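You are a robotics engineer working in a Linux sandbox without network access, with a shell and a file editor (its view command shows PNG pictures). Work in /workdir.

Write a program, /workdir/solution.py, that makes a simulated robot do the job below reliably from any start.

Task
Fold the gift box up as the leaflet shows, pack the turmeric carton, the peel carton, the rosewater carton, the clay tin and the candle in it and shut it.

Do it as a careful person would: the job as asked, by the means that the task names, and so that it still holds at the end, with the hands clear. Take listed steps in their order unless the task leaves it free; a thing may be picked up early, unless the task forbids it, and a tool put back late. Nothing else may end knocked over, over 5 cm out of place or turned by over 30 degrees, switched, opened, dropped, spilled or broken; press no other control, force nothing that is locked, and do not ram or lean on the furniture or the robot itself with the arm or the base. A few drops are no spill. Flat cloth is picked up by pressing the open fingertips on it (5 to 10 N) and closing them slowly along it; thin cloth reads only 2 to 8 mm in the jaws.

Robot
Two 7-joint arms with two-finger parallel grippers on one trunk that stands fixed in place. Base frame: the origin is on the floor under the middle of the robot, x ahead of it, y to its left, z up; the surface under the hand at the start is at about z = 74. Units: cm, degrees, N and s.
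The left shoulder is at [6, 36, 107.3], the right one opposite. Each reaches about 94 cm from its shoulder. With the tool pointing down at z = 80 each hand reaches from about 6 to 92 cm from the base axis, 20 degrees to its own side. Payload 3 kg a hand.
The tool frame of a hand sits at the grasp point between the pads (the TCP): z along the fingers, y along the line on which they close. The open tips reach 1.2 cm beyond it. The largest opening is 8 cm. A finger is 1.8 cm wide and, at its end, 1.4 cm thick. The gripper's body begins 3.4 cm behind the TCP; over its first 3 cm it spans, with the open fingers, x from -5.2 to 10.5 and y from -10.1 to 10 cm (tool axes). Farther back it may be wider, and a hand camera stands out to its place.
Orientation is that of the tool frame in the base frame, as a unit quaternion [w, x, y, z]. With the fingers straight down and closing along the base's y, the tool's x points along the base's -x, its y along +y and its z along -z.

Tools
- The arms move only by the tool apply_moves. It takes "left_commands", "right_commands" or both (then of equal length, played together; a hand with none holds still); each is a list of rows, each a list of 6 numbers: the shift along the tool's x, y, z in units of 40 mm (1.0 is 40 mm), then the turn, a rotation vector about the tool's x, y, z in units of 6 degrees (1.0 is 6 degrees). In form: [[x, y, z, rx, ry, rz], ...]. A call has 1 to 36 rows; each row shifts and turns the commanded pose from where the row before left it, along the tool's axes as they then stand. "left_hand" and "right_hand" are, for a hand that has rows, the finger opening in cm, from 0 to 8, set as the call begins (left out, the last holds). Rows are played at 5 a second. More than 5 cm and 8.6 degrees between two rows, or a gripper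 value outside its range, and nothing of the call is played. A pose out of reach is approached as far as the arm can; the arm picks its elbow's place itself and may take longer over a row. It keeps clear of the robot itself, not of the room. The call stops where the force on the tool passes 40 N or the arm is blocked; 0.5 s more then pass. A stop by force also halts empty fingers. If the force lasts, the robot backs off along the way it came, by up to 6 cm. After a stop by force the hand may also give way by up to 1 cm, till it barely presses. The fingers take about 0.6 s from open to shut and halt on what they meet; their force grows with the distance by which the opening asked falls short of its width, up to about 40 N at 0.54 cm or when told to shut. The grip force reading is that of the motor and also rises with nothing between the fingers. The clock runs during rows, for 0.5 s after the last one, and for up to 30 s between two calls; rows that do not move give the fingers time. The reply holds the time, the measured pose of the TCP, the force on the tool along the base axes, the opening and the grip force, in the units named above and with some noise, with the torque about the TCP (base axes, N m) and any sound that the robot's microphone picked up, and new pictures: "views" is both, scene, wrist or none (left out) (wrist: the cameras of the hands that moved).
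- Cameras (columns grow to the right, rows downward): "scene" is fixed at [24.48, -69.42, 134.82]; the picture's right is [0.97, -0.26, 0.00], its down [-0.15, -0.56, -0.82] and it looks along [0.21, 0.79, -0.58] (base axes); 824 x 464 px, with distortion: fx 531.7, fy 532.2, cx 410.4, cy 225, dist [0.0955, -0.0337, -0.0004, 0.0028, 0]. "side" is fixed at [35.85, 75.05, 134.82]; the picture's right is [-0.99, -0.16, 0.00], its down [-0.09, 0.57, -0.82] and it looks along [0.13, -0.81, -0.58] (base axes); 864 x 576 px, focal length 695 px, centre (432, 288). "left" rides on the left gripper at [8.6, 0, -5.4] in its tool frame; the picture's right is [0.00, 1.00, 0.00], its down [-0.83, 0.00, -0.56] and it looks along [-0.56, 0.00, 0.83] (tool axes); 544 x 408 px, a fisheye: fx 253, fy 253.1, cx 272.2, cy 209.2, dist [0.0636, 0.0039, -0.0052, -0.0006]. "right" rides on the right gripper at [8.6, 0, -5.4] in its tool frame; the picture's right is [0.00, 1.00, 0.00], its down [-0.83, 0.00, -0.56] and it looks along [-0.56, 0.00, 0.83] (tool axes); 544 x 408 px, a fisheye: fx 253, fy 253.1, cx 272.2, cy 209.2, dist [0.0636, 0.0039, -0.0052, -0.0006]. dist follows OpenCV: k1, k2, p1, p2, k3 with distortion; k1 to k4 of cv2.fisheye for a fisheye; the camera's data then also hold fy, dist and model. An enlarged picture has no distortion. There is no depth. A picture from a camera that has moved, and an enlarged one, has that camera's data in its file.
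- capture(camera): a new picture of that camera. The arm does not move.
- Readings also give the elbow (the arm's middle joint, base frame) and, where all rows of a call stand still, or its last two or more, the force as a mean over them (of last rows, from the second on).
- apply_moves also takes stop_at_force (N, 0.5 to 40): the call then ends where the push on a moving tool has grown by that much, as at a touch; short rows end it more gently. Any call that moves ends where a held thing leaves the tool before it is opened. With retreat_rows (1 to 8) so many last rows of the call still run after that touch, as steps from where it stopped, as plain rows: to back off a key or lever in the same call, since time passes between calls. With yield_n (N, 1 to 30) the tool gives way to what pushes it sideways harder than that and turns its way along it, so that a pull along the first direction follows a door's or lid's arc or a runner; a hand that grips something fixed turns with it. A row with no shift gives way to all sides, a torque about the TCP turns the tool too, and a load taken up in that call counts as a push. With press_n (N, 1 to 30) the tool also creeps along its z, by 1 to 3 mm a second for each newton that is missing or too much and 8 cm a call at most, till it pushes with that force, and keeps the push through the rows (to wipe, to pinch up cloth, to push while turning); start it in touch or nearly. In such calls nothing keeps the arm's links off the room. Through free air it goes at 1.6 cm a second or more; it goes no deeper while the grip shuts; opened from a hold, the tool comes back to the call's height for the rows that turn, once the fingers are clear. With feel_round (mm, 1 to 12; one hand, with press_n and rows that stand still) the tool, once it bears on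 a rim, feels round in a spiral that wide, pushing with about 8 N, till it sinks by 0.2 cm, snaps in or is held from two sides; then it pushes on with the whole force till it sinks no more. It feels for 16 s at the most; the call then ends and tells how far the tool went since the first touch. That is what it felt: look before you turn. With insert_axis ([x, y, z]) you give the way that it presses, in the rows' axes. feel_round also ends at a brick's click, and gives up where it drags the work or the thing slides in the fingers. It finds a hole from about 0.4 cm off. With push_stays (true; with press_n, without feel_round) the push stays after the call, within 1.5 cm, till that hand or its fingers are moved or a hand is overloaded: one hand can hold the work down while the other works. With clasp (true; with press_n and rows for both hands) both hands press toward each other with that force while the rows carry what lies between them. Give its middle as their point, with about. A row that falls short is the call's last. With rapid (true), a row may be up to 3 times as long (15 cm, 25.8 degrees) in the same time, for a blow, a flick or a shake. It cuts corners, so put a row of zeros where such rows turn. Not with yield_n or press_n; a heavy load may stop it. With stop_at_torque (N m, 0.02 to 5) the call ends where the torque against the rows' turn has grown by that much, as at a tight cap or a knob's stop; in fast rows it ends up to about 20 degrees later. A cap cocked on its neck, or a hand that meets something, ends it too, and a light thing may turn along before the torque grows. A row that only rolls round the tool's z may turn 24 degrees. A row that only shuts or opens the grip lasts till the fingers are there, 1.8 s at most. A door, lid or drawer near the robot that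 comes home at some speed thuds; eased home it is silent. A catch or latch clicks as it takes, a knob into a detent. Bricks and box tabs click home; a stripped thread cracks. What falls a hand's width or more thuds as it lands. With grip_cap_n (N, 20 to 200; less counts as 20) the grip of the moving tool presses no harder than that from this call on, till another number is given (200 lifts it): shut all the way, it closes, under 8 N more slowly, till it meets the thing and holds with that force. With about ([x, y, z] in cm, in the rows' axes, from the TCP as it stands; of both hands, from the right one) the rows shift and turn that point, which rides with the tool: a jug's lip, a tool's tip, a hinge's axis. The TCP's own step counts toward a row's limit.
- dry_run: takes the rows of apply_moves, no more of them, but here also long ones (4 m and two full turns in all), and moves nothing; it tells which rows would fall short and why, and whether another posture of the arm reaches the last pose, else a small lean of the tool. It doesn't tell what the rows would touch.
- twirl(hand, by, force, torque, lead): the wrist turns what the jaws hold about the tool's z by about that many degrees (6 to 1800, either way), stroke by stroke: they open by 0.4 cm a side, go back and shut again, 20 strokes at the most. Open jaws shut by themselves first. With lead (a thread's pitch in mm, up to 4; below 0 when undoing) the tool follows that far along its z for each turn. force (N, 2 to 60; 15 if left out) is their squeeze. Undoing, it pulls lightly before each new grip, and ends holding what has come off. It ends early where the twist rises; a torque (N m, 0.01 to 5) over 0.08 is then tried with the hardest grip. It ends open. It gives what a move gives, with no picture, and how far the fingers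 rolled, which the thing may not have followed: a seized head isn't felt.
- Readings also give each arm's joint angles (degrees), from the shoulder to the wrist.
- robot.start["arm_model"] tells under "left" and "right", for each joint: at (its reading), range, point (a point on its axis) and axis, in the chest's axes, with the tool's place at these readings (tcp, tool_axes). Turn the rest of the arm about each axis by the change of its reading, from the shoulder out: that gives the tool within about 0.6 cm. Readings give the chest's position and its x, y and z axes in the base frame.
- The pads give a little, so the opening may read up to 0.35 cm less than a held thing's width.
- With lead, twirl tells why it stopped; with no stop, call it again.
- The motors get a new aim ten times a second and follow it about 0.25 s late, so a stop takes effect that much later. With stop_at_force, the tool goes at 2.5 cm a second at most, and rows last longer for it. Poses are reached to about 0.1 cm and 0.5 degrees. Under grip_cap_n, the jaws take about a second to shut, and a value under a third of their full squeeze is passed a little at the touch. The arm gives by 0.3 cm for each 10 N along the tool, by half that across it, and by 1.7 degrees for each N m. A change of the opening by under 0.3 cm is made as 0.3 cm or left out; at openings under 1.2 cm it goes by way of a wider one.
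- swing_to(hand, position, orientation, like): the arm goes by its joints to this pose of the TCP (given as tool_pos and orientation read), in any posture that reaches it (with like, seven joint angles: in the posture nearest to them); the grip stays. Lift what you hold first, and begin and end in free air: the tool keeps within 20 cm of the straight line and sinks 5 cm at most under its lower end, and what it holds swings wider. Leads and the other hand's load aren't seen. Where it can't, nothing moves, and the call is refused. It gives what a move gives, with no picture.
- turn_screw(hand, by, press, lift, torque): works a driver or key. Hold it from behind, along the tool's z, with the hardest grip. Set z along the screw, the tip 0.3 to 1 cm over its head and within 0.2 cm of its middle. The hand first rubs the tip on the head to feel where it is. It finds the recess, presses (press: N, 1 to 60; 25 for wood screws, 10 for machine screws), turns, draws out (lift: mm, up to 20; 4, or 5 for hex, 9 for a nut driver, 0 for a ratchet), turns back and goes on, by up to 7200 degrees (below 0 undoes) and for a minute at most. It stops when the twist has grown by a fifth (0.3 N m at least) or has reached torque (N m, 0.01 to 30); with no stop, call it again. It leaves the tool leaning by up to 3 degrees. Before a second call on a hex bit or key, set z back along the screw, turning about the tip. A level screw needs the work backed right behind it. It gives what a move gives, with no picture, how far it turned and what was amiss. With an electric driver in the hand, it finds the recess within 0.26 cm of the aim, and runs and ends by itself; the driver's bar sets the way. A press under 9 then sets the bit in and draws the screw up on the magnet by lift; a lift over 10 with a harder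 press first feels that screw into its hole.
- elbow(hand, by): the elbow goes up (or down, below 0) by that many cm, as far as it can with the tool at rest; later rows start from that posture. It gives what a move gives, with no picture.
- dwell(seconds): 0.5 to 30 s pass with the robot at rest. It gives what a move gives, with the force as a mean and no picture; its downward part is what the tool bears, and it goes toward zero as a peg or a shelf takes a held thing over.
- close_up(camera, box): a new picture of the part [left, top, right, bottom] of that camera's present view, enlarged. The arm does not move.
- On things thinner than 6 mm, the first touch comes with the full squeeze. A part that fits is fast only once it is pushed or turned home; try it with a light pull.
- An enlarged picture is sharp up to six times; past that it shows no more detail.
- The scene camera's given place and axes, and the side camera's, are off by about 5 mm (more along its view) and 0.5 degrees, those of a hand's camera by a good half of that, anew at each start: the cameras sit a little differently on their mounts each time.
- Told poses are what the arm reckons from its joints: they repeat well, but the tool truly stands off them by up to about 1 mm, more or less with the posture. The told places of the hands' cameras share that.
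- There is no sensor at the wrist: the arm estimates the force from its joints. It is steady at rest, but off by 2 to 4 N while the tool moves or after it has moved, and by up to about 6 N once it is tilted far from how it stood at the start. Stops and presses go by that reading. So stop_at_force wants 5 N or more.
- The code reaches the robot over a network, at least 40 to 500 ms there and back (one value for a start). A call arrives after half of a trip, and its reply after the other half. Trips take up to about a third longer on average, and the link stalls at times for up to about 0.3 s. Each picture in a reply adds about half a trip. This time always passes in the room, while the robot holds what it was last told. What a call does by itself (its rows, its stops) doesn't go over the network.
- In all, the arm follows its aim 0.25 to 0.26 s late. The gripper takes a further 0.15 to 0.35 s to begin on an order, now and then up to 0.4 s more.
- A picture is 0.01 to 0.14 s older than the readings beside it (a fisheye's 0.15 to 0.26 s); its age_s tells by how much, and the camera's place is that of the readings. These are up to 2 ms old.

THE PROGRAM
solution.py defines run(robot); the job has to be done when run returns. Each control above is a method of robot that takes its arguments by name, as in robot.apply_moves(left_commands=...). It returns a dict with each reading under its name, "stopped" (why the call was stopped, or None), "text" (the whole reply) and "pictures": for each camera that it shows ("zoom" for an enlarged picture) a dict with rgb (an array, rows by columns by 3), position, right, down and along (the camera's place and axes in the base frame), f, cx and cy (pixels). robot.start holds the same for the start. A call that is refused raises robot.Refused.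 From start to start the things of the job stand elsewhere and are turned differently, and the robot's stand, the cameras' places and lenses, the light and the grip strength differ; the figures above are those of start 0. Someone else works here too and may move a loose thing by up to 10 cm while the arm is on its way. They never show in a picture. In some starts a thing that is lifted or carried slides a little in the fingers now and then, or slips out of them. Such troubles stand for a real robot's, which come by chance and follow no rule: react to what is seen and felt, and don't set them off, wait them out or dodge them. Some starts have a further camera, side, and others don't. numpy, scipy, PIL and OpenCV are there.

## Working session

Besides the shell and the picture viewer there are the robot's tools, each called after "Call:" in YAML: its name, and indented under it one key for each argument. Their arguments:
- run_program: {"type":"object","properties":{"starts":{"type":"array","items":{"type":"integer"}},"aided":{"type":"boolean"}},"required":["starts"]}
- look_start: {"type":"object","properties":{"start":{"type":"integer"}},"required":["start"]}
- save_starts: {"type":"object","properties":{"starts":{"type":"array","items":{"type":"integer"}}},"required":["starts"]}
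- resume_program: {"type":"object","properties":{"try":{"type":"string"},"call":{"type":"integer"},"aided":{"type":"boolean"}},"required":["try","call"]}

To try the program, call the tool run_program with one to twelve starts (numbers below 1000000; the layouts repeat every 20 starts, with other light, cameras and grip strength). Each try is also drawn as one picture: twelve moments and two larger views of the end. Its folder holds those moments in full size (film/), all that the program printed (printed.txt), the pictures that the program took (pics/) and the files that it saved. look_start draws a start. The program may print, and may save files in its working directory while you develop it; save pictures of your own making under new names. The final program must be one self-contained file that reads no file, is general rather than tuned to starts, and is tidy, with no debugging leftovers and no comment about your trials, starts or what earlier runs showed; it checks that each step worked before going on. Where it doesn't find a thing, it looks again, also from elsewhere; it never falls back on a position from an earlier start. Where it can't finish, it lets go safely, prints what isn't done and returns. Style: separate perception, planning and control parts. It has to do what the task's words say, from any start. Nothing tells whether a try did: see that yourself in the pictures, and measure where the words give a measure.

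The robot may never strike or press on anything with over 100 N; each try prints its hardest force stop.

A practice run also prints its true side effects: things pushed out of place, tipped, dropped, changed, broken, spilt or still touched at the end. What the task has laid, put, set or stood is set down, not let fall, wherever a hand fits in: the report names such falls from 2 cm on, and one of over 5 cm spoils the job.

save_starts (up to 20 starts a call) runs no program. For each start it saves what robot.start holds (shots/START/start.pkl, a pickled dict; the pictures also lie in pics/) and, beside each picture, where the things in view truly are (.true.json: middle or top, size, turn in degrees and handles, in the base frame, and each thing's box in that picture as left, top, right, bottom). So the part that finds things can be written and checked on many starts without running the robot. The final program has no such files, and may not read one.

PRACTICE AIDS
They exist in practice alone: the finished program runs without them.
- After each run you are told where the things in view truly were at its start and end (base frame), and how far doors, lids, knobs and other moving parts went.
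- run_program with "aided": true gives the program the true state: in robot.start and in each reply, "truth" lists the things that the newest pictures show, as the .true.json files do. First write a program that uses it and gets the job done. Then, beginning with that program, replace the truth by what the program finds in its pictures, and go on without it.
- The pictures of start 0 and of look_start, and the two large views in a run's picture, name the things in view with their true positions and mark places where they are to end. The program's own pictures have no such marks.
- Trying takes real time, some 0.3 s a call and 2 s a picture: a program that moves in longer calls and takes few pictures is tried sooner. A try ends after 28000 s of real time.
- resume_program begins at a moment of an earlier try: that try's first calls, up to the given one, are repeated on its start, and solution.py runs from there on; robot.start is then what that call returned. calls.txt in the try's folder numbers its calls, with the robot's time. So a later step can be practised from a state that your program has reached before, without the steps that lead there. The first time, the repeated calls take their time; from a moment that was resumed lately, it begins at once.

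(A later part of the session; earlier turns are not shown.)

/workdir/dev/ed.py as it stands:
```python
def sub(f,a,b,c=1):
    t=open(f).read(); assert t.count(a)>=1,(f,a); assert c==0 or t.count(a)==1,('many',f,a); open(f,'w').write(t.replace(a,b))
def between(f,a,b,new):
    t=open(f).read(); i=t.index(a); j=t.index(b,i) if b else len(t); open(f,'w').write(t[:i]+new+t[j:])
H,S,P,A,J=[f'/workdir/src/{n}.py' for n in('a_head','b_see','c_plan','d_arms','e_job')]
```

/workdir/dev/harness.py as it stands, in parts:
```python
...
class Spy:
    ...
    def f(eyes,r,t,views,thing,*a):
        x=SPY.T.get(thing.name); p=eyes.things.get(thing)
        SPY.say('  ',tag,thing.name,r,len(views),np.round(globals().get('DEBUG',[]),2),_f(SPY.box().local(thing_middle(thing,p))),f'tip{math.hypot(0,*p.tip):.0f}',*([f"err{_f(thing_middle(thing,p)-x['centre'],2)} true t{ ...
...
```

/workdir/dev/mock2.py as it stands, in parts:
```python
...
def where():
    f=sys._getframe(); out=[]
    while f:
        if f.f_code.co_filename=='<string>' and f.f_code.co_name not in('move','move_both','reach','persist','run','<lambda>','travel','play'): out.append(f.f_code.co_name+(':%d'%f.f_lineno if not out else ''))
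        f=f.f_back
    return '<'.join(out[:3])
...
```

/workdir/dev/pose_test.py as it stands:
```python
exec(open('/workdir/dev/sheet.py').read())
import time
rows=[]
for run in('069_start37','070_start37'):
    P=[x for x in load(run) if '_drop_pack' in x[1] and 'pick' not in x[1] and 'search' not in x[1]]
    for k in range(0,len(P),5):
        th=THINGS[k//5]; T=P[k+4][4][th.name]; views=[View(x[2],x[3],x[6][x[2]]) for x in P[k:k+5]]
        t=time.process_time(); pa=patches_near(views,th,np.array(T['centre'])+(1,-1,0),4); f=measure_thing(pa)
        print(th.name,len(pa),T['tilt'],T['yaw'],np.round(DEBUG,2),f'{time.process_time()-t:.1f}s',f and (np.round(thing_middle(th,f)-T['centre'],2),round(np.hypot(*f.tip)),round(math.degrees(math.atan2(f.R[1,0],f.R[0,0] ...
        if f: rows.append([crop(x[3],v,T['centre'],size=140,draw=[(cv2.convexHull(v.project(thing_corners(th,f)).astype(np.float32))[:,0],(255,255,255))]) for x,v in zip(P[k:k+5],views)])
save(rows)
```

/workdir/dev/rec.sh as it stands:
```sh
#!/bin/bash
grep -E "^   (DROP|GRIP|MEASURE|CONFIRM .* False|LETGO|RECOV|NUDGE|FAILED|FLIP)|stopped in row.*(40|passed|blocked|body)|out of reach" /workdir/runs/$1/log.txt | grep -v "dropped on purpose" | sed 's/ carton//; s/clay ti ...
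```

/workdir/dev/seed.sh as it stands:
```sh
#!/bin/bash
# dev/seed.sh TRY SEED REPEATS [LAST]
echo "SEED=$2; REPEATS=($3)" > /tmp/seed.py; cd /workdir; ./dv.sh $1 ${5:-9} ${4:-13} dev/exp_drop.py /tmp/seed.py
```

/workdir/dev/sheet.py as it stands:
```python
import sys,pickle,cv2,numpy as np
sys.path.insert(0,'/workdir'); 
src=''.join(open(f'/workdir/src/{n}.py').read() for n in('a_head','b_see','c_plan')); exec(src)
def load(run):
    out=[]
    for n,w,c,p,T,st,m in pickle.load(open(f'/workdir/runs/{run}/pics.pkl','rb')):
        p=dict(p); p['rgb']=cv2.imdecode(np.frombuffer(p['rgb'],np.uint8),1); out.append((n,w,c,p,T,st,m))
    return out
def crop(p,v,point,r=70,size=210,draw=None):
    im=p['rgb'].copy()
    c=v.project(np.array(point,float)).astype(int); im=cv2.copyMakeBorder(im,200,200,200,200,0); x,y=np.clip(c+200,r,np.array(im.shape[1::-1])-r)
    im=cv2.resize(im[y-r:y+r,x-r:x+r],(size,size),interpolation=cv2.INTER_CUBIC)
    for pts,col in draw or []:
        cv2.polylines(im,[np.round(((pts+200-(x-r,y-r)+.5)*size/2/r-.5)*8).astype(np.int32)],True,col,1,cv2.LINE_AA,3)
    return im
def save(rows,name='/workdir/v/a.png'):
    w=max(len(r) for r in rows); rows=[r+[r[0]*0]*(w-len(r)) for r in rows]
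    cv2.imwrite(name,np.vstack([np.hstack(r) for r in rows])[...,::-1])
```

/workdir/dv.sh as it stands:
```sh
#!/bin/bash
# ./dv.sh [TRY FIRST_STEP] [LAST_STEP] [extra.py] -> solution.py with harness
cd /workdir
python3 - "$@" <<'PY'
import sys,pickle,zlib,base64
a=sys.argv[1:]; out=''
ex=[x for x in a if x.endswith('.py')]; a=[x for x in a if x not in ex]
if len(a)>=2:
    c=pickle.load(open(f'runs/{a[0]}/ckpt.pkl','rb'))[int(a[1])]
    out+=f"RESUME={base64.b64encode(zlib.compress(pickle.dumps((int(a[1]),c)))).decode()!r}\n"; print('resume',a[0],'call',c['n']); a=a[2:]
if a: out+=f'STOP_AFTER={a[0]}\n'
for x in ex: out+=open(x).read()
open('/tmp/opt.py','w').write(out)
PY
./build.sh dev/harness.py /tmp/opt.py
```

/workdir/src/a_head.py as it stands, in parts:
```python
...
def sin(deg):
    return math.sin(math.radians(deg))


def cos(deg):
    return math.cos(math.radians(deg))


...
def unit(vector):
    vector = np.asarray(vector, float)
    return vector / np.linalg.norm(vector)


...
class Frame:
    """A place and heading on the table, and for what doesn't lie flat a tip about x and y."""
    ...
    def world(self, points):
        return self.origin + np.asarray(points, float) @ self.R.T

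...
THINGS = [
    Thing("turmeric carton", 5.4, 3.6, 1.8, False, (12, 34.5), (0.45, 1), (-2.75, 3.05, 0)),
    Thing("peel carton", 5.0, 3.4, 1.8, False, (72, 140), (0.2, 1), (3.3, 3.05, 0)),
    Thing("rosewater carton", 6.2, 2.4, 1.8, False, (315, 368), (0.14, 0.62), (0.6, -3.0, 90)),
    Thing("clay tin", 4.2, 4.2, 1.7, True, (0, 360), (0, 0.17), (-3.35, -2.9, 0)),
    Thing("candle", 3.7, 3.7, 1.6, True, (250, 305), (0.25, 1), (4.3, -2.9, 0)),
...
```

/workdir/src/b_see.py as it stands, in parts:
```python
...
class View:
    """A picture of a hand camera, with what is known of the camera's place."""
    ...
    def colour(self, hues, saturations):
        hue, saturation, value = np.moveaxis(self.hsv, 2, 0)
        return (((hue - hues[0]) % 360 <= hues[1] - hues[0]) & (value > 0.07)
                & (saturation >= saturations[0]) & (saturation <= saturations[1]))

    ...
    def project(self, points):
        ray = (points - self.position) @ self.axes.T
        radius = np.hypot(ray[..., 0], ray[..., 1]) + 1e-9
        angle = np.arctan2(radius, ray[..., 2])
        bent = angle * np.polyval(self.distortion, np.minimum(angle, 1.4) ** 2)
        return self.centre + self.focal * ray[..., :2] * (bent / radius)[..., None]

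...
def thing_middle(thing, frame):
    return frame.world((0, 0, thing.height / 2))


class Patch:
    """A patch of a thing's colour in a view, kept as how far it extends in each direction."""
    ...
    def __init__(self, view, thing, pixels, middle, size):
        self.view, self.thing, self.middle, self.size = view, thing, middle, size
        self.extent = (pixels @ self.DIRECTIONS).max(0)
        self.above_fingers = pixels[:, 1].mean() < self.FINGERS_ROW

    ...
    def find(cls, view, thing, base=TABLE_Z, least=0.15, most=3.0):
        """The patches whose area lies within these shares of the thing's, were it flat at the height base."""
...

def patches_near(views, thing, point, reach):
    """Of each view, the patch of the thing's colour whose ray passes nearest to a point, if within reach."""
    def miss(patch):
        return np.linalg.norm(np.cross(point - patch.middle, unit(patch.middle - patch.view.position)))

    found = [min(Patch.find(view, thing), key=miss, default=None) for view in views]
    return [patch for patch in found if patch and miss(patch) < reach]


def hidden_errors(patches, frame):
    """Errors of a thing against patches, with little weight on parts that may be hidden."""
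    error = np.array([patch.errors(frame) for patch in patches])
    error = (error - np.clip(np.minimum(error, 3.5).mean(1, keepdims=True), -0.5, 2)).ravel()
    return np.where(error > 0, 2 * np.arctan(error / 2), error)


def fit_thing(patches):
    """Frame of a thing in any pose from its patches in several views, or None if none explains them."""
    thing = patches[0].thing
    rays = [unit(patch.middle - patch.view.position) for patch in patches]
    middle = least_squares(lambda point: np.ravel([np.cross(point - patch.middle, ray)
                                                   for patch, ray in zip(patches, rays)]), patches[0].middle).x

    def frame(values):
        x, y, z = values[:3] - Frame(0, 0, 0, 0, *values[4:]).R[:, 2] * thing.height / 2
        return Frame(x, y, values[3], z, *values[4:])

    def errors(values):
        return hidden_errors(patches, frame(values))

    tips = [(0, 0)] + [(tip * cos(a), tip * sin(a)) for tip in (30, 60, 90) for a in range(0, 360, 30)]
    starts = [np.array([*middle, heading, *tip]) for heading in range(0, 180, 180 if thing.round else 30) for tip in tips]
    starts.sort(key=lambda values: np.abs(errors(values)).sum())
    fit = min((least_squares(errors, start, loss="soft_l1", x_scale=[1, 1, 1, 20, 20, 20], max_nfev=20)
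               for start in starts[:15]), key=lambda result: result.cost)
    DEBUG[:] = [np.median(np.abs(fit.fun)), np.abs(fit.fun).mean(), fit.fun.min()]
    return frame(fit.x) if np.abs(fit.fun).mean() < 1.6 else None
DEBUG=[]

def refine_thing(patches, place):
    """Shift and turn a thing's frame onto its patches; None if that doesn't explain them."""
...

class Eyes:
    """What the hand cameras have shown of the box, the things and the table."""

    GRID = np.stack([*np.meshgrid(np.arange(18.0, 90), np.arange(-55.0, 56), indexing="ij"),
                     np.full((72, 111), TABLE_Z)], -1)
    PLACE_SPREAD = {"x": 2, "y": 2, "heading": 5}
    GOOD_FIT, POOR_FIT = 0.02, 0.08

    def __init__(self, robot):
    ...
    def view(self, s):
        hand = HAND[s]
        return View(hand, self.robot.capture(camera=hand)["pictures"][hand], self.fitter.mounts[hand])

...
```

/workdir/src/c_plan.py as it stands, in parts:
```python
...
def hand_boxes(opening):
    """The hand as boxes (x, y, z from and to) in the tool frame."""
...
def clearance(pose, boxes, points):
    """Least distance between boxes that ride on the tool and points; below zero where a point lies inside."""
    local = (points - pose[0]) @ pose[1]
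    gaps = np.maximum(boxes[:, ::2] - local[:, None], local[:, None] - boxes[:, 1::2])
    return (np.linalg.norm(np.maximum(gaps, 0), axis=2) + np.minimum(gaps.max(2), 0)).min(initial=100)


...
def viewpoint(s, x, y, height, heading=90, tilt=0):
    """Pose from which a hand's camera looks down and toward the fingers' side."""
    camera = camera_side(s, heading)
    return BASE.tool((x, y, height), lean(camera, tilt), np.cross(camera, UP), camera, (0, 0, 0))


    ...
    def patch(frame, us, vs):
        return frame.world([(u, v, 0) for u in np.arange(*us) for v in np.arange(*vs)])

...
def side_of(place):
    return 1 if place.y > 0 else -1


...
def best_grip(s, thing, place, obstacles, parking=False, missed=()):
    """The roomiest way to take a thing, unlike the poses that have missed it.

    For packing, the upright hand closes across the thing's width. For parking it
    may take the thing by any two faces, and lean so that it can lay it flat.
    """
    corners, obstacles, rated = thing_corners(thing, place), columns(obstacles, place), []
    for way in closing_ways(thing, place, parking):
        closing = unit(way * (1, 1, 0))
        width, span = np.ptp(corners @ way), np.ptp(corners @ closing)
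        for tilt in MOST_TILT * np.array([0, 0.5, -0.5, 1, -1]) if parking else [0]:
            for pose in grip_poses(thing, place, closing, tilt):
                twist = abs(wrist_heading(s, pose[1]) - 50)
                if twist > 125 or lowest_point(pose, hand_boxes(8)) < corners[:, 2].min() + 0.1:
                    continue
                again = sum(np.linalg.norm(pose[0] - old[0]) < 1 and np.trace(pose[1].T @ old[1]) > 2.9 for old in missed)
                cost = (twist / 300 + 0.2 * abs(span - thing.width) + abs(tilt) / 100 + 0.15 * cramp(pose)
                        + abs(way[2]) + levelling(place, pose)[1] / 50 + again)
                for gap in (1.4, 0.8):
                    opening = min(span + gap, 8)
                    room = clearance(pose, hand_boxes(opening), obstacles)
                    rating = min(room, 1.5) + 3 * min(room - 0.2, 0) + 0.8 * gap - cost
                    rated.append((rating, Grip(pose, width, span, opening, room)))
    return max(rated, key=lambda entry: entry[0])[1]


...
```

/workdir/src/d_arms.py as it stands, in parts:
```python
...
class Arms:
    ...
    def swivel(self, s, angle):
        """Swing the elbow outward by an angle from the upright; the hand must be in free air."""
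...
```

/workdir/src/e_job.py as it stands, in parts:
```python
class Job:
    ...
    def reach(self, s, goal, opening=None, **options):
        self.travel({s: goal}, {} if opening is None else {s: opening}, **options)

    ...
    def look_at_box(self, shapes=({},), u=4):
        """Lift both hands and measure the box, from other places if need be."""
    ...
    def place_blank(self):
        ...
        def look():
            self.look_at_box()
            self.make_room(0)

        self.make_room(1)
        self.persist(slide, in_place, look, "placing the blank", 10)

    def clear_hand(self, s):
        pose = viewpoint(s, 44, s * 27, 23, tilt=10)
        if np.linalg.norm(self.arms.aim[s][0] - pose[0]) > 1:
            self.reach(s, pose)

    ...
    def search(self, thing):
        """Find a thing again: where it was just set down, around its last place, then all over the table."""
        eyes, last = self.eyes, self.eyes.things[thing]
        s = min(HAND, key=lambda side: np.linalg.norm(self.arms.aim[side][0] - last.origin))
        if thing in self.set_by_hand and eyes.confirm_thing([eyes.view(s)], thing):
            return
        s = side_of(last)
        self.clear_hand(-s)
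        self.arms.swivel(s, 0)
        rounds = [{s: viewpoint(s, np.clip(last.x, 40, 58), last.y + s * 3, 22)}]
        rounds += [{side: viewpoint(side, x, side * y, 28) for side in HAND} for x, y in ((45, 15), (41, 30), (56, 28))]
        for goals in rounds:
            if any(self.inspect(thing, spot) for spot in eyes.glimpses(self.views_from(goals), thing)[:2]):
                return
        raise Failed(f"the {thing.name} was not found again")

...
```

```bash
cd /workdir && dev/rec.sh 072_start37 | head -60; grep -n "box(" runs/072_start37/log.txt | cut -c1-250 | head -12
```

```text
GRIP clay right w4.2 span4.2 open5.6 room5.50 tilt0 head55 level(0 0)
DROP clay at -1.9 -6.8
MEASURE clay True 4 [ .49  .69 -1.52] (-4.4 -3.7 1.1) tip0 err(-.03 -.05 .05) true t180
NUDGE clay 9.4s by (.7 -2.3 .0) room -.35->0.38
CONFIRM turmeric False 4 [2.02] (-2.6 3.0 1.2) tip0 err(-.04 .04 .00) true t0
MEASURE turmeric False 4 [  1.4    1.78 -10.3 ] (-2.6 3.0 1.2) tip0 err(-.04 .04 .00) true t0
MEASURE clay True 4 [ .43  .65 -1.15] (-3.6 -5.9 1.1) tip0 err(.05 .05 .05) true t180
GRIP clay right w4.2 span4.2 open5.6 room0.20 tilt0 head-25 level(0 0)
RECOVERED clay calls 55
GRIP clay right w4.2 span4.2 open5.0 room0.28 tilt0 head5 level(0 0)
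LETGO ("a move was cut short (stopped in row 6 (right hand): the force on the tool changed by as much as was asked; the commanded pose now lies on the
CONFIRM turmeric False 4 [0.7] (-3.3 -.3 1.2) tip0 err(-2.05 -2.62 .00) true t0
MEASURE turmeric False 4 [  .97   2.54 -29.6 ] (-3.3 -.3 1.2) tip0 err(-2.05 -2.62 .00) true t0
CONFIRM peel False 4 [0.88] (2.7 -.1 1.2) tip0 err(-2.05 -2.49 .00) true t180
MEASURE peel True 4 [ .62  .74 -2.56] (3.4 3.1 1.2) tip0 err(.06 .05 .00) true t180
CONFIRM rosewater False 4 [ .62  .74 -2.56] (.3 -6.1 1.2) tip0 err(-1.73 -2.58 .00) true t180
MEASURE rosewater True 4 [ .67  .86 -2.18] (.7 -3.0 1.2) tip0 err(.03 .03 .00) true t180
MEASURE clay True 4 [ .57  .72 -1.33] (-4.0 -5.8 1.1) tip0 err(.02 -.01 .05) true t180
GRIP rosewater right w2.4 span2.4 open3.8 room0.10 tilt0 head65 level(0 0)
GRIP clay right w4.2 span4.2 open5.0 room0.15 tilt0 head4 level(0 0)
LETGO ("a move was cut short (stopped in row 6 (right hand): the force on the tool changed by as much as was asked; the commanded pose now lies on the
CONFIRM turmeric False 4 [1.25] (-3.3 -.3 1.2) tip0 err(-2.05 -2.62 .00) true t0
MEASURE turmeric True 4 [ .71  1.02 -5.41] (-3.0 3.2 1.2) tip0 err(-.18 .43 .00) true t0
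MEASURE clay True 4 [ .63  .72 -1.43] (-4.4 -5.4 1.1) tip0 err(-.22 .55 .05) true t180
GRIP peel left w3.4 span3.4 open4.8 room0.50 tilt0 head27 level(0 0)
GRIP clay right w4.2 span4.2 open5.6 room0.57 tilt0 head-21 level(0 0)
LETGO ('the clay did not come down in its place')
MEASURE clay True 4 [ .74  .79 -1.93] (-3.8 -5.9 1.1) tip0 err(-.05 .07 .05) true t180
GRIP clay left w4.2 span4.2 open5.6 room0.51 tilt0 head20 level(0 0)
GRIP turmeric left w3.6 span3.6 open5.0 room0.58 tilt0 head20 level(0 0)
CONFIRM turmeric False 1 [0.33] (6.2 -21.6 1.2) tip0 err(-.47 -25.86 -.70) true t6
LETGO ('the turmeric has been moved')
MEASURE turmeric True 4 [ .47  .59 -2.4 ] (-2.3 2.7 1.8) tip7 err(-.11 -.07 -.09) true t6
GRIP turmeric left w3.6 span3.7 open5.1 room2.16 tilt0 head19 level(8 2)
MEASURE turmeric True 4 [ .51  .56 -1.64] (1.3 3.3 1.7) tip9 err(-.04 -.06 -.11) true t7
GRIP turmeric left w3.6 span3.9 open5.3 room3.46 tilt0 head21 level(0 9)
MEASURE turmeric True 4 [ .51  .55 -1.32] (1.2 3.2 1.7) tip9 err(-.04 .02 -.09) true t7
GRIP turmeric left w3.6 span3.9 open5.3 room3.39 tilt0 head21 level(0 9)
MEASURE turmeric True 4 [ .56  .59 -1.42] (1.1 3.2 1.7) tip8 err(-.07 .01 -.06) true t7
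GRIP turmeric left w3.6 span3.8 open5.2 room3.39 tilt0 head20 level(0 8)
MEASURE turmeric True 4 [ .55  .6  -1.68] (1.2 3.2 1.7) tip9 err(-.02 .03 -.07) true t7
GRIP turmeric left w3.6 span3.9 open5.3 room3.43 tilt0 head20 level(0 9)
MEASURE turmeric True 4 [ .49  .52 -1.59] (1.1 3.2 1.7) tip9 err(-.02 -.06 -.11) true t7
GRIP turmeric left w3.6 span3.8 open5.2 room3.41 tilt0 head20 level(0 9)
MEASURE turmeric True 4 [ .47  .55 -1.63] (1.1 3.2 1.7) tip8 err(-.08 -.03 -.09) true t7
GRIP turmeric left w3.6 span3.8 open5.2 room3.35 tilt0 head20 level(0 8)
MEASURE turmeric True 4 [ .43  .52 -1.38] (1.1 3.4 1.7) tip8 err(-.10 -.03 -.11) true t7
GRIP turmeric left w3.6 span3.8 open5.2 room3.45 tilt0 head20 level(0 8)
MEASURE turmeric True 4 [ .53  .54 -1.36] (1.2 3.2 1.7) tip8 err(-.11 -.06 -.10) true t7
GRIP turmeric left w3.6 span3.8 open5.2 room3.38 tilt0 head21 level(0 8)
MEASURE turmeric True 4 [ .53  .56 -1.8 ] (1.2 3.2 1.7) tip8 err(-.04 -.05 -.11) true t7
LETGO ('packing the clay: the turmeric has been moved')
51:[668 1480s] pick:1431<_pk2 R t(-4.09 -6.04 0.88) e(0.01 -0.04 -0.07) F(-1 -2 3) o4.39 | box(46.0 1.5 74.2)y-25t0 turmeric(44.9 5.3 75.2)y-25t0 peel(50.4 2.7 75.2)y154t180 rosewater(45.3 -1.5 75.2)y-114t180 clay(39.9 -2.2 75.2)y-90t180 rbe=86 rs=91
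52:[669 1481s] holding:1446<put_in R t(-4.20 -5.95 3.43) e(-0.01 -0.13 -0.12) F(0 -0 1) o4.39 | box(46.0 1.3 76.0)y-25t5 turmeric(44.9 5.2 76.7)y-25t5 peel(50.3 2.6 76.7)y154t175 rosewater(45.3 -1.6 77.3)y-114t175 clay(39.9 -2.2 77.7)y-90t180 rs=89
54:   SEE 0.4s box(46.2 0.1 -24.5) err(0.76 -0.99)0.5 misfit 0.0353 fw=84/89 wt=85/87 iw=98/92 bw=37/37 f=60/56 ls=92/89 lfe=86/90 lbe=87/85 lw=100/93 rs=90/89 rfe=86/90 rbe=89/86 rw=95/94
55:[671 1483s] set_down:1461<_dropping R t(-4.08 -5.94 7.03) e(-0.02 -0.01 -0.12) F(-1 -1 1) o4.39 | box(48.1 2.5 79.5)y-25t5 turmeric(47.0 6.4 80.3)y-25t5 peel(52.5 3.8 80.3)y155t175 rosewater(47.5 -0.4 80.8)y-114t175 clay(42.1 -1.1 81.3)y-89t180
56:[672 1487s] set_down:1462<_dropping R t(-4.11 -6.04 0.86) e(0.03 -0.07 0.06) F(-2 -1 1) o4.39 | box(48.2 2.5 74.1)y-25t0 turmeric(47.1 6.3 75.2)y-25t0 peel(52.6 3.8 75.2)y155t180 rosewater(47.5 -0.5 75.2)y-114t180 clay(42.1 -1.1 75.2)y-89t180 rs=9
67:[680 1502s] let_go:1303<_quiet R t(-3.64 -6.17 10.03) e(-0.06 0.00 0.08) F(1 -1 1) o6.46 | box(48.1 2.8 74.1)y-27t0 turmeric(47.1 6.6 75.2)y-26t0 peel(52.5 4.0 75.2)y153t180 rosewater(47.3 -0.2 75.2)y-115t180 clay(41.9 -0.6 75.1)y-91t180
134:[742 1637s] set_down:1461<_dropping R t(-3.55 -6.01 3.27) e(0.02 -0.02 0.02) F(-1 -1 2) o4.35 | box(46.4 -27.6 76.2)y-20t2 turmeric(45.5 -24.2 77.2)y-20t2 peel(52.9 20.1 74.9)y152t180 clay(41.0 -31.8 77.5)y-96t179 bw=36
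135:[743 1638s] set_down:1462<_dropping R t(-3.53 -6.11 2.68) e(0.10 -0.01 2.18) F(-0 -1 3) o4.35 | box(46.5 -27.5 75.9)y-20t0 turmeric(45.5 -24.2 77.0)y-20t0 clay(41.1 -31.9 77.0)y-97t179 rbe=88 stopped in row 4 (right hand): the force on the tool c
137:[745 1646s] set_down:1461<_dropping R t(-3.60 -6.08 7.00) e(-0.02 0.03 -0.15) F(-2 -2 1) o4.35 | box(47.2 4.5 79.9)y-20t3 turmeric(46.2 7.9 80.8)y-20t3 clay(41.7 0.2 81.3)y-98t180
139:[747 1651s] set_down:1462<_dropping R t(-3.53 -6.14 0.93) e(0.02 0.05 0.13) F(-2 -1 1) o4.35 | box(47.2 4.6 74.2)y-20t0 turmeric(46.2 7.9 75.2)y-20t0 clay(41.7 0.2 75.3)y-98t180 rbe=87 stopped in row 17 (right hand): the force on the tool changed
160:[769 1702s] holding:1446<set_aside L t(-3.73 -6.06 3.59) e(-0.03 0.02 0.04) F(-0 0 -2) o4.32 | box(47.2 4.7 76.3)y-20t3 turmeric(46.1 8.0 77.2)y-20t3 clay(41.7 0.4 77.7)y-99t180
161:[770 1707s] set_down:1461<_dropping L t(-3.71 -6.03 3.30) e(-0.05 -0.02 0.05) F(1 -0 1) o4.32 | box(47.5 30.4 75.9)y-20t4 turmeric(46.5 33.8 76.8)y-20t4 clay(42.1 26.1 77.4)y-98t180
```

```bash
cd /workdir && python3 - <<'E'
exec(open('/workdir/dev/sheet.py').read())
L=[x for x in load('072_start37') if 'inspect' in x[1]]
rows=[]; th=THINGS[0]
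for grp in (L[4:8],L[8:12]):
    a=[];b=[]
    for x in grp:
        v=View(x[2],x[3],x[6][x[2]]); c=x[4][th.name]['centre']
        m=v.colour(th.hue,th.saturation).astype(np.uint8)
        for op in (cv2.MORPH_OPEN, cv2.MORPH_CLOSE): m=cv2.morphologyEx(m,op,np.ones((3,3)))
        a.append(crop(x[3],v,c,80,200)); hue=np.clip((v.hsv[...,0]-20)*10,0,255).astype(np.uint8)
        b.append(crop({'rgb':np.dstack([m*255,hue,hue])},v,c,80,200))
        px=v.project(np.array(c)).astype(int); print(v.hsv[px[1]-15:px[1]+15,px[0]-15:px[0]+15,0].ravel()[::1].mean().round(1),np.percentile(v.hsv[...,0][v.card],[5,50,95]).round(1))
    rows+=[a,b]
save(rows)
E
```

```text
27.4 [37.4 41.8 43.6]
27.6 [37.8 43.4 46.5]
28.9 [38.5 43.5 45.8]
26.7 [36.1 40.7 42.9]
27.7 [37.8 41.8 43.6]
28.7 [38.6 44.  47. ]
28.4 [37.4 41.5 43.6]
26.3 [35.9 40.1 42.3]
```

View /workdir/v/a.png

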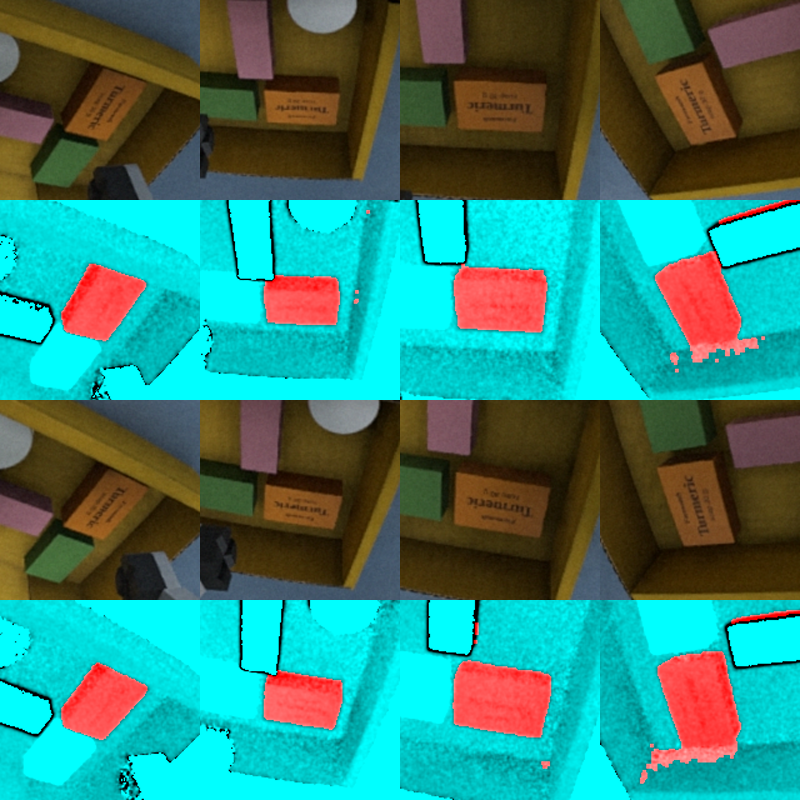

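```bash
cd /workdir && python3 - <<'E'
exec(open('/workdir/dev/sheet.py').read())
import glob,os
th=THINGS[0]; out=[]
for d in sorted(glob.glob('/workdir/runs/06[1248]_start*')):
    run=os.path.basename(d); hs=[]
    for x in load(run)[::2]:
        T=x[4].get(th.name)
        if not T or T['tilt']>5 or T['foot_top_z'][0]>74.5: continue
        v=View(x[2],x[3],x[6][x[2]]); f=Frame(*T['centre'][:2],T['yaw'],T['foot_top_z'][0])
        px=v.project(f.world([(a,b,1.8) for a in np.linspace(-2.2,2.2,9) for b in np.linspace(-1.3,1.3,7)]))
        if px.min()<5 or px[:,0].max()>538 or px[:,1].max()>265: continue
        h=v.hsv[px[:,1].astype(int),px[:,0].astype(int),0]
        if np.mean((h>12)&(h<36))>.95: hs.append(np.percentile(h,[50,95]))
    out.append(f"{run[9:]}:{np.median(hs,0)[0]:.0f}/{np.max(hs,0)[0]:.1f}/{np.max(hs,0)[1]:.1f}")
print(*out)
E
```

```text
12:28/28.7/29.4 15:28/28.6/29.1 18:28/29.0/29.8 0:28/29.7/30.6 1:28/29.2/29.9 4:29/30.2/30.7 5:28/29.9/30.5 6:28/29.2/29.8 7:29/29.5/29.9 10:28/28.6/29.4 11:30/30.5/31.3 13:28/29.0/30.1 14:29/30.3/30.8 8:28/29.0/29.6 9:28/28.6/29.7 16:28/28.4/29.5 19:28/30.3/30.7 22:29/29.5/30.0 23:29/30.4/30.8 31:29/29.9/30.6 37:28/29.1/29.8
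```

```bash
cd /workdir && python3 - <<'E'
exec(open('dev/ed.py').read())
sub(H,"(12, 34.5)","(12, 32.5)")
between(S,'def patches_near','class Eyes','''def patches_near(views, thing, point, reach):
    """Of each view, the patch of the thing's colour whose ray passes nearest to a point, if within reach."""
    def miss(patch):
        return np.linalg.norm(np.cross(point - patch.middle, patch.ray))

    found = [min(Patch.find(view, thing), key=miss, default=None) for view in views]
    return [patch for patch in found if patch and miss(patch) < reach]


def lenient_errors(patches, frame):
    """A thing's errors against patches, with little weight on parts that may be hidden."""
    error = np.array([patch.errors(frame) for patch in patches])
    error -= np.clip(np.minimum(error, 3.5).mean(1, keepdims=True), -0.5, 2)
    limit = np.where(error > 0, 2, 8)
    return np.ravel(limit * np.arctan(error / limit))


def explains(patches, frame):
    DEBUG[:] = np.abs(lenient_errors(patches, frame)).reshape(len(patches), -1).mean(1)
    return np.median(np.abs(lenient_errors(patches, frame)).reshape(len(patches), -1).mean(1)) < 1.6
DEBUG=[]


def fit_thing(patches):
    """Frame of a thing in any pose from its patches in several views, or None if none explains them."""
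    thing = patches[0].thing
    middle = least_squares(lambda point: np.ravel([np.cross(point - patch.middle, patch.ray) for patch in patches]),
                           patches[0].middle, loss="soft_l1").x

    def frame(values):
        x, y, z = values[:3] - Frame(0, 0, 0, 0, *values[4:]).R[:, 2] * thing.height / 2
        return Frame(x, y, values[3], z, *values[4:])

    def errors(values):
        return lenient_errors(patches, frame(values))

    tips = [(0, 0)] + [(tip * cos(a), tip * sin(a)) for tip in (30, 60, 90) for a in range(0, 360, 30)]
    headings = [0] if thing.round else range(0, 180, 30)
    starts = sorted((np.array([*middle, heading, *tip]) for heading in headings for tip in tips),
                    key=lambda values: np.abs(errors(values)).sum())
    fit = min((least_squares(errors, start, loss="soft_l1", x_scale=[1, 1, 1, 20, 20, 20], max_nfev=20)
               for start in starts[:15]), key=lambda result: result.cost)
    return frame(fit.x) if explains(patches, frame(fit.x)) else None


def refine_thing(patches, place):
    """Shift and turn a thing's frame onto its patches; None if that doesn't explain them."""
    def frame(change):
        return Frame(*np.add((place.x, place.y, place.heading), change), place.origin[2], *place.tip)

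    fit = least_squares(lambda change: np.append(lenient_errors(patches, frame(change)), change / (1, 1, 10)),
                        np.zeros(3), loss="soft_l1", x_scale=[1, 1, 20], max_nfev=30)
    return frame(fit.x) if explains(patches, frame(fit.x)) else None


''')
sub(S,'''        self.extent = (pixels @ self.DIRECTIONS).max(0)
''','''        self.ray = unit(middle - view.position)
        self.extent = (pixels @ self.DIRECTIONS).max(0)
''')
sub(P,'''                    room = clearance(pose, hand_boxes(opening), obstacles)
''','''                    jaws = [-0.9, 0.9, -opening / 2, opening / 2, -3.4, 1.2]  # nothing else may get between them
                    room = clearance(pose, np.vstack([hand_boxes(opening), jaws]), obstacles)
''')
sub(J,'''        s = side_of(last)
        self.clear_hand(-s)
        self.arms.swivel(s, 0)
        rounds = [{s: viewpoint(''','''        self.look_at_box()
        s = side_of(last)
        self.clear_hand(-s)
        self.arms.swivel(s, 0)
        rounds = [{s: viewpoint(''')
E
sed -i 's/f=measure_thing(pa)/f=fit_thing(pa)/' dev/pose_test.py; python3 dev/pose_test.py; python3 dev/pick_test.py | tail -5
python3 - <<'E'
exec(open('/workdir/dev/sheet.py').read())
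np.set_printoptions(precision=2,suppress=True,linewidth=200)
for run in('071_start37','072_start37'):
    L=[x for x in load(run) if 'inspect' in x[1]][:40]; 
    for k in range(0,len(L),4):
        g=L[k:k+4]; views=[View(x[2],x[3],x[6][x[2]]) for x in g]; th=THINGS[0]; T=g[-1][4][th.name]
        if np.linalg.norm(views[2].position[:2]-T['centre'][:2])>11: continue
        pa=patches_near(views,th,np.array(T['centre']),4); f=fit_thing(pa) if len(pa)>2 else None
        print(run[:3],g[0][0],len(pa),np.array(DEBUG),f and (thing_middle(th,f)-T['centre'],round(np.hypot(*f.tip))))
E
dev/seed.sh 071_start37 3 2,2,2,5,5 13 12
```

```text
turmeric carton 5 180 -18.0 [0.42 0.49 0.48 0.67 0.39] 0.3s (array([-0.07,  0.04, -0.09]), 1, 162)
peel carton 5 71 162.0 [0.59 0.94 0.55 0.79 0.88] 0.4s (array([-0.05,  0.05, -0.11]), 107, 162)
turmeric carton 5 180 -19.0 [0.55 0.62 0.6  0.66 0.57] 0.4s (array([ 0.01,  0.02, -0.02]), 2, 162)
peel carton 5 180 152.0 [0.42 0.81 0.43 0.62 0.49] 0.4s (array([-0.05,  0.01, -0.03]), 2, 153)
rosewater carton 5 66 71.0 [0.49 0.54 0.78 0.95 1.41] 0.5s (array([-0.05, -0.01, -0.14]), 66, 73)
clay tin 5 0 29.0 [0.48 0.59 0.35 0.59 0.43] 0.7s (array([-0.04, -0.03, -0.16]), 4, 24)
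candle 5 180 -148.0 [0.33 1.08 0.8  0.39 1.31] 0.6s (array([ 0.04,  0.03, -0.02]), 22, 6)
turmeric carton 30 [0.12 0.34 0.12 0.34 0.53] [0.29 1.02 0.3  1.09 0.81]
peel carton 28 [0.12 0.31 0.12 0.32 0.56] [0.26 0.82 0.26 0.84 0.8 ]
rosewater carton 28 [0.14 0.33 0.14 0.33 0.53] [0.27 1.23 0.27 1.29 0.81]
clay tin 29 [0.12 0.   0.12 0.   0.29] [0.23 0.   0.23 0.   0.36]
candle 30 [0.12 0.   0.12 0.   0.34] [0.25 0.   0.25 0.   0.42]
071 304 4 [0.66 0.44 0.56 0.52] (array([-0.04, -0.03, -0.08]), 2)
071 360 4 [0.57 0.47 0.56 0.46] (array([-0.03,  0.01, -0.12]), 1)
071 422 4 [0.66 1.13 0.53 1.69] (array([-0.1 ,  0.04,  0.21]), 10)
071 479 4 [0.67 0.59 0.44 0.72] (array([-0.1 , -0.01, -0.01]), 1)
071 543 4 [0.89 0.74 1.02 1.17] (array([-0.08,  0.02,  0.06]), 4)
071 637 4 [1.34 0.55 1.13 0.56] (array([-0.06,  0.02, -0.04]), 3)
071 655 4 [1.24 0.57 1.16 0.59] (array([-0.04, -0.01, -0.03]), 3)
072 637 4 [1.42 0.53 1.13 0.47] (array([-0.04,  0.05, -0.1 ]), 2)
072 685 4 [0.98 0.56 0.57 2.85] (array([-0.09, -0.01,  0.13]), 9)
072 714 4 [0.89 0.45 1.63 0.56] (array([-0.15,  0.45, -0.02]), 2)
072 755 4 [0.57 0.55 1.7  0.62] (array([-0.06,  0.06, -0.14]), 2)
072 786 4 [0.79 0.49 0.73 0.5 ] (array([-0.12, -0.07, -0.12]), 7)
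072 806 4 [0.71 0.62 0.56 0.47] (array([-0.04, -0.07, -0.12]), 9)
072 826 4 [0.47 0.57 0.52 0.43] (array([-0.03,  0.02, -0.08]), 8)
072 846 4 [0.52 0.65 0.64 0.45] (array([-0.07,  0.01, -0.07]), 8)
072 866 4 [0.57 0.63 0.64 0.49] (array([-0.02,  0.02, -0.1 ]), 9)
resume 071_start37 call 620
```

Call:
resume_program:
  try: "071_start37"
  call: 620
  aided: true

```text
start 37: the program ran to its end; ended at 2213 s after 425 calls; force stops 1, the hardest at 40 N; side effects: kit rose was dropped, not set down; rosewater carton was let fall 7 cm into its place; picture: runs/073_start37/film.png
truly, at the start (base frame, cm): gift box middle [43.4, 4.7, 74.1], turned -124.0 degrees; turmeric carton middle [26.0, 17.1, 74.9], turned -137.0 degrees; gift box inside top [43.5, 4.6, 74.3], turned -124.0 degrees; peel carton middle [32.1, 30.0, 74.9], turned 98.0 degrees; rosewater carton middle [58.2, 23.2, 74.9], turned 151.0 degrees; clay tin middle [44.2, -16.4, 74.8], turned 165.0 degrees; candle middle [59.4, -25.9, 74.8], turned 177.0 degrees; gift box right lid wing middle [54.0, -14.1, 74.1], turned to 0.0 degrees (shut 90.0, open 0.0); gift box lid flap middle [66.4, -11.1, 74.1], turned to 0.0 degrees (shut 90.0, open 0.0); gift box lid middle [59.1, -6.1, 74.1], turned to 0.0 degrees (shut 90.0, open 0.0); gift box right back ear middle [45.5, -9.5, 74.1], turned to 0.0 degrees (shut 90.0, open 0.0); gift box back wall middle [51.5, -0.9, 74.1], turned to -0.0 degrees (shut 90.0, open 0.0); gift box left lid wing middle [64.8, 1.5, 74.1], turned to 0.0 degrees (shut 90.0, open 0.0); dish lid middle [52.5, 53.5, 75.4], turned -90.0 degrees; loofah pad middle [42.5, 50.5, 74.5], turned -90.0 degrees; box leaflet middle [86.9, 0.0, 87.3], turned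 -90.0 degrees
truly, at the end (base frame, cm): gift box middle [45.1, 2.0, 74.1], turned -108.0 degrees; turmeric carton middle [40.2, 30.0, 74.9], turned -3.0 degrees; gift box inside top [45.3, 2.0, 74.3], turned -108.0 degrees; peel carton middle [53.6, 19.0, 74.9], turned 165.0 degrees; rosewater carton middle [48.3, 1.9, 75.2], turned -76.0 degrees; clay tin middle [41.1, -21.9, 74.8], turned -147.0 degrees; candle middle [59.4, -25.9, 74.8], turned 177.0 degrees; gift box left side middle [47.6, 9.8, 76.6], turned to 89.4 degrees (shut 90.0, open 0.0); gift box left lid wing middle [62.6, 4.5, 82.9], turned to 93.3 degrees (shut 90.0, open 0.0); gift box left back ear middle [53.7, 5.1, 76.6], turned to 85.1 degrees (shut 90.0, open 0.0); gift box left front ear middle [40.0, 9.2, 76.6], turned to 89.6 degrees (shut 90.0, open 0.0); gift box wall top middle [38.4, 4.2, 79.0], turned to 87.0 degrees (shut 90.0, open 0.0); gift box back wall middle [54.0, -0.8, 75.6], turned to 37.2 degrees (shut 90.0, open 0.0); gift box lid middle [61.1, -3.0, 81.2], turned to -0.1 degrees (shut 90.0, open 0.0); gift box inner wall middle [38.7, 4.1, 76.6], turned to 92.1 degrees (shut 90.0, open 0.0); gift box front wall middle [38.0, 4.3, 76.6], turned to 89.4 degrees (shut 90.0, open 0.0)
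truly, parts that move: gift box right lid wing turns from 90 (shut) to 0 (open) degrees: 0 at the start, 0 to 159.7 on the way, 94 at the end; gift box lid flap turns from 90 (shut) to 0 (open) degrees: 0 at the start, 0 to 104.2 on the way, 56.5 at the end; gift box lid turns from 90 (shut) to 0 (open) degrees: 0 at the start, -0.1 to 11 on the way, -0.1 at the end; gift box right back ear turns from 90 (shut) to 0 (open) degrees: 0 at the start, -41.9 to 147.8 on the way, 85.6 at the end; gift box back wall turns from 90 (shut) to 0 (open) degrees: -0 at the start, -0.5 to 38.4 on the way, 37.2 at the end; gift box left lid wing turns from 90 (shut) to 0 (open) degrees: 0 at the start, 0 to 158.2 on the way, 93.3 at the end; gift box left front ear turns from 90 (shut) to 0 (open) degrees: -0 at the start, -44.7 to 148.1 on the way, 89.6 at the end; gift box left side turns from 90 (shut) to 0 (open) degrees: -0 at the start, -0 to 150.7 on the way, 89.4 at the end
Stopped: packing the clay tin: the peel carton did not come down in its place. Not done: pack the clay tin; pack the candle
calls 1045 time 2213.1
```

```bash
cd /workdir && dev/rec.sh 073_start37 | cut -c1-135 | head -70; grep -n "box(" runs/073_start37/log.txt | cut -c1-200 | head -8
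```

```text
GRIP clay right w4.2 span4.2 open5.6 room5.50 tilt0 head55 level(0 0)
DROP clay at -1.9 -6.8
CONFIRM turmeric False 4 [0.35] (-2.7 3.0 1.2) tip0 err(3.40 -24.11 .30) true t180
MEASURE turmeric False 4 [0.35] (-2.7 3.0 1.2) tip0 err(3.40 -24.11 .30) true t180
CONFIRM rosewater False 4 [0.35] (.6 -2.6 1.2) tip0 err(-3.30 -2.66 .00) true t180
MEASURE rosewater False 4 [0.35] (.6 -2.6 1.2) tip0 err(-3.30 -2.66 .00) true t180
MEASURE clay True 4 [0.4  .59 .97 .43] (-1.7 -4.8 1.1) tip0 err(-.05 .06 .05) true t180
NUDGE clay 8.5s by (-1.8 1.6 .0) room -.19->-.07
CONFIRM turmeric False 4 [0.4  .59 .97 .43] (-2.7 3.0 1.2) tip0 err(3.40 -24.13 .30) true t180
MEASURE turmeric False 4 [0.4  .59 .97 .43] (-2.7 3.0 1.2) tip0 err(3.40 -24.13 .30) true t180
CONFIRM rosewater False 4 [0.4  .59 .97 .43] (.6 -2.6 1.2) tip0 err(-3.30 -2.68 .00) true t180
MEASURE rosewater False 4 [0.4  .59 .97 .43] (.6 -2.6 1.2) tip0 err(-3.30 -2.68 .00) true t180
MEASURE clay True 4 [0.49 .26 .77 .34] (-3.4 -3.4 1.1) tip0 err(-.06 -.04 .05) true t180
NUDGE clay 7.9s by (.8 .9 .0) room -.22->0.09
[671 1496s] draw_free:1484<set_aside R t(1.40 -13.45 13.42) e(4.52 -10.42 7.41) F(3 -20 8) o0.0 | right hand out of reach, approached a
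LETGO ('a move was cut short (out of reach, approached as far as the arm can: row 10 (row 10: the arm would meet the other arm; short b
CONFIRM turmeric False 4 [0.49 .26 .77 .34] (-2.6 3.0 1.2) tip0 err(3.43 -24.15 .30) true t180
MEASURE turmeric False 4 [0.49 .26 .77 .34] (-2.6 3.0 1.2) tip0 err(3.43 -24.15 .30) true t180
CONFIRM rosewater False 4 [0.49 .26 .77 .34] (.7 -2.6 1.2) tip0 err(-3.28 -2.71 .00) true t180
MEASURE rosewater False 4 [0.49 .26 .77 .34] (.7 -2.6 1.2) tip0 err(-3.28 -2.71 .00) true t180
MEASURE clay True 4 [0.5  .4  .8  .52] (-3.3 -3.4 1.1) tip0 err(-.04 -.03 .05) true t180
GRIP clay right w4.2 span4.2 open5.6 room-.10 tilt14 head12 level(0 0)
GRIP peel left w5.0 span5.0 open6.4 room0.22 tilt28 head108 level(0 0)
CONFIRM peel False 1 [3.95] (.1 9.3 .9) tip0 err(-.12 -.61 -.80) true t90
LETGO ('the peel has been moved')
CONFIRM turmeric False 4 [3.95] (-2.6 3.0 1.2) tip0 err(3.32 -24.27 .30) true t180
MEASURE turmeric False 4 [3.95] (-2.6 3.0 1.2) tip0 err(3.32 -24.27 .30) true t180
MEASURE peel True 4 [0.58 .72 .57 .71] (-.0 9.9 1.6) tip91 err(-.07 .00 -.14) true t90
GRIP peel left w5.0 span5.1 open6.5 room1.03 tilt28 head107 level(56 35)
MEASURE peel True 4 [0.76 .57 .66 .39] (2.0 19.2 .9) tip0 err(-.07 -.06 .00) true t0
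GRIP peel left w3.4 span3.4 open4.8 room1.08 tilt0 head15 level(0 0)
LETGO ('the peel did not come down in its place')
MEASURE peel True 4 [0.73 .54 .67 .46] (2.1 19.2 .9) tip0 err(-.11 .03 .00) true t0
GRIP peel left w3.4 span3.4 open4.8 room1.08 tilt0 head15 level(0 0)
LETGO ('the peel did not come down in its place')
MEASURE peel True 4 [0.65 .69 .62 .54] (2.1 19.1 .9) tip0 err(-.10 -.01 .00) true t0
GRIP peel left w3.4 span3.4 open4.8 room0.95 tilt0 head15 level(0 0)
LETGO ('the peel did not come down in its place')
MEASURE peel True 4 [0.73 .58 .58 .43] (2.2 19.0 .9) tip0 err(-.12 .04 .00) true t0
GRIP peel left w3.4 span3.4 open4.8 room0.85 tilt0 head15 level(0 0)
LETGO ('the peel did not come down in its place')
MEASURE peel True 4 [0.74 .6  .59 .51] (2.4 18.9 .9) tip0 err(.00 -.04 .00) true t0
GRIP peel left w3.4 span3.4 open4.8 room0.78 tilt0 head15 level(0 0)
LETGO ('the peel did not come down in its place')
MEASURE peel True 4 [0.64 .56 .61 .5 ] (2.5 18.8 .9) tip0 err(-.03 0 .00) true t0
GRIP peel left w3.4 span3.4 open4.8 room0.73 tilt0 head15 level(0 0)
LETGO ('the peel did not come down in its place')
MEASURE peel True 4 [0.64 .6  .66 .53] (2.6 18.7 .9) tip0 err(-.09 -.03 .00) true t0
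GRIP peel left w3.4 span3.4 open4.8 room0.60 tilt0 head15 level(0 0)
LETGO ('the peel did not come down in its place')
MEASURE peel True 4 [0.8  .58 .6  .47] (2.7 18.6 .9) tip0 err(-.01 .02 .00) true t0
GRIP peel left w3.4 span3.4 open4.8 room0.60 tilt0 head15 level(0 0)
LETGO ('the peel did not come down in its place')
MEASURE peel True 4 [0.74 .55 .65 .53] (2.7 18.8 .9) tip0 err(-.05 .03 .00) true t0
GRIP peel left w3.4 span3.4 open4.8 room0.59 tilt0 head14 level(0 0)
LETGO ('the peel did not come down in its place')
MEASURE peel True 4 [0.75 .56 .59 .43] (2.7 18.8 .9) tip0 err(-.08 .03 .00) true t0
GRIP peel left w3.4 span3.4 open4.8 room0.61 tilt0 head14 level(0 0)
LETGO ('the peel did not come down in its place')
MEASURE peel True 4 [0.66 .65 .63 .38] (2.8 18.8 .9) tip0 err(-.04 -.02 .00) true t0
LETGO ('packing the clay: the peel did not come down in its place')
20:   SEE 0.1s box(45.2 2.2 -17.6) err(0.04 -0.01)0.4 misfit 0.0007 fw=89/89 wt=85/87 iw=98/92 bw=38/38 f=60/56 ls=93/89 lfe=87/90 lbe=87/85 lw=99/93 rs=92/89 rfe=86/90 rbe=89/86 rw=98/94
40:   SEE 0.1s box(45.2 2.2 -17.6) err(0.04 -0.03)0.4 misfit 0.0009 fw=90/89 wt=86/87 iw=98/92 bw=38/38 f=60/56 ls=93/89 lfe=87/90 lbe=87/85 lw=99/93 rs=92/89 rfe=86/90 rbe=89/86 rw=98/94
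62:   SEE 0.1s box(45.3 2.1 -17.6) err(0.08 -0.05)0.4 misfit 0.0013 fw=89/89 wt=86/87 iw=98/92 bw=38/38 f=60/56 ls=93/89 lfe=87/90 lbe=87/85 lw=99/93 rs=91/89 rfe=86/90 rbe=89/86 rw=98/94
97:   SEE 0.1s box(45.2 2.0 -17.3) err(0.09 -0.05)0.7 misfit 0.0011 fw=89/89 wt=86/87 iw=98/92 bw=38/37 f=60/56 ls=93/89 lfe=87/90 lbe=87/85 lw=99/93 rs=92/89 rfe=86/90 rbe=88/86 rw=98/94
120:   SEE 0.1s box(45.1 2.0 -17.4) err(0.07 -0.05)0.6 misfit 0.0016 fw=89/89 wt=87/87 iw=98/92 bw=38/37 f=60/56 ls=93/89 lfe=87/90 lbe=87/85 lw=99/93 rs=92/89 rfe=86/90 rbe=88/86 rw=98/94
146:   SEE 0.1s box(45.1 2.0 -17.3) err(0.07 -0.07)0.7 misfit 0.0014 fw=89/89 wt=87/87 iw=98/92 bw=38/37 f=60/56 ls=93/89 lfe=87/90 lbe=88/85 lw=99/93 rs=92/89 rfe=86/90 rbe=89/86 rw=98/94
173:   SEE 0.1s box(45.2 2.0 -17.3) err(0.08 -0.06)0.7 misfit 0.0013 fw=89/89 wt=88/87 iw=98/92 bw=38/37 f=60/56 ls=93/89 lfe=87/90 lbe=88/85 lw=99/93 rs=92/89 rfe=86/90 rbe=89/86 rw=98/94
202:   SEE 0.1s box(45.2 2.0 -17.3) err(0.08 -0.07)0.7 misfit 0.0012 fw=89/89 wt=88/87 iw=98/92 bw=38/37 f=60/56 ls=93/89 lfe=87/90 lbe=88/85 lw=99/93 rs=92/89 rfe=86/90 rbe=89/86 rw=98/94
```

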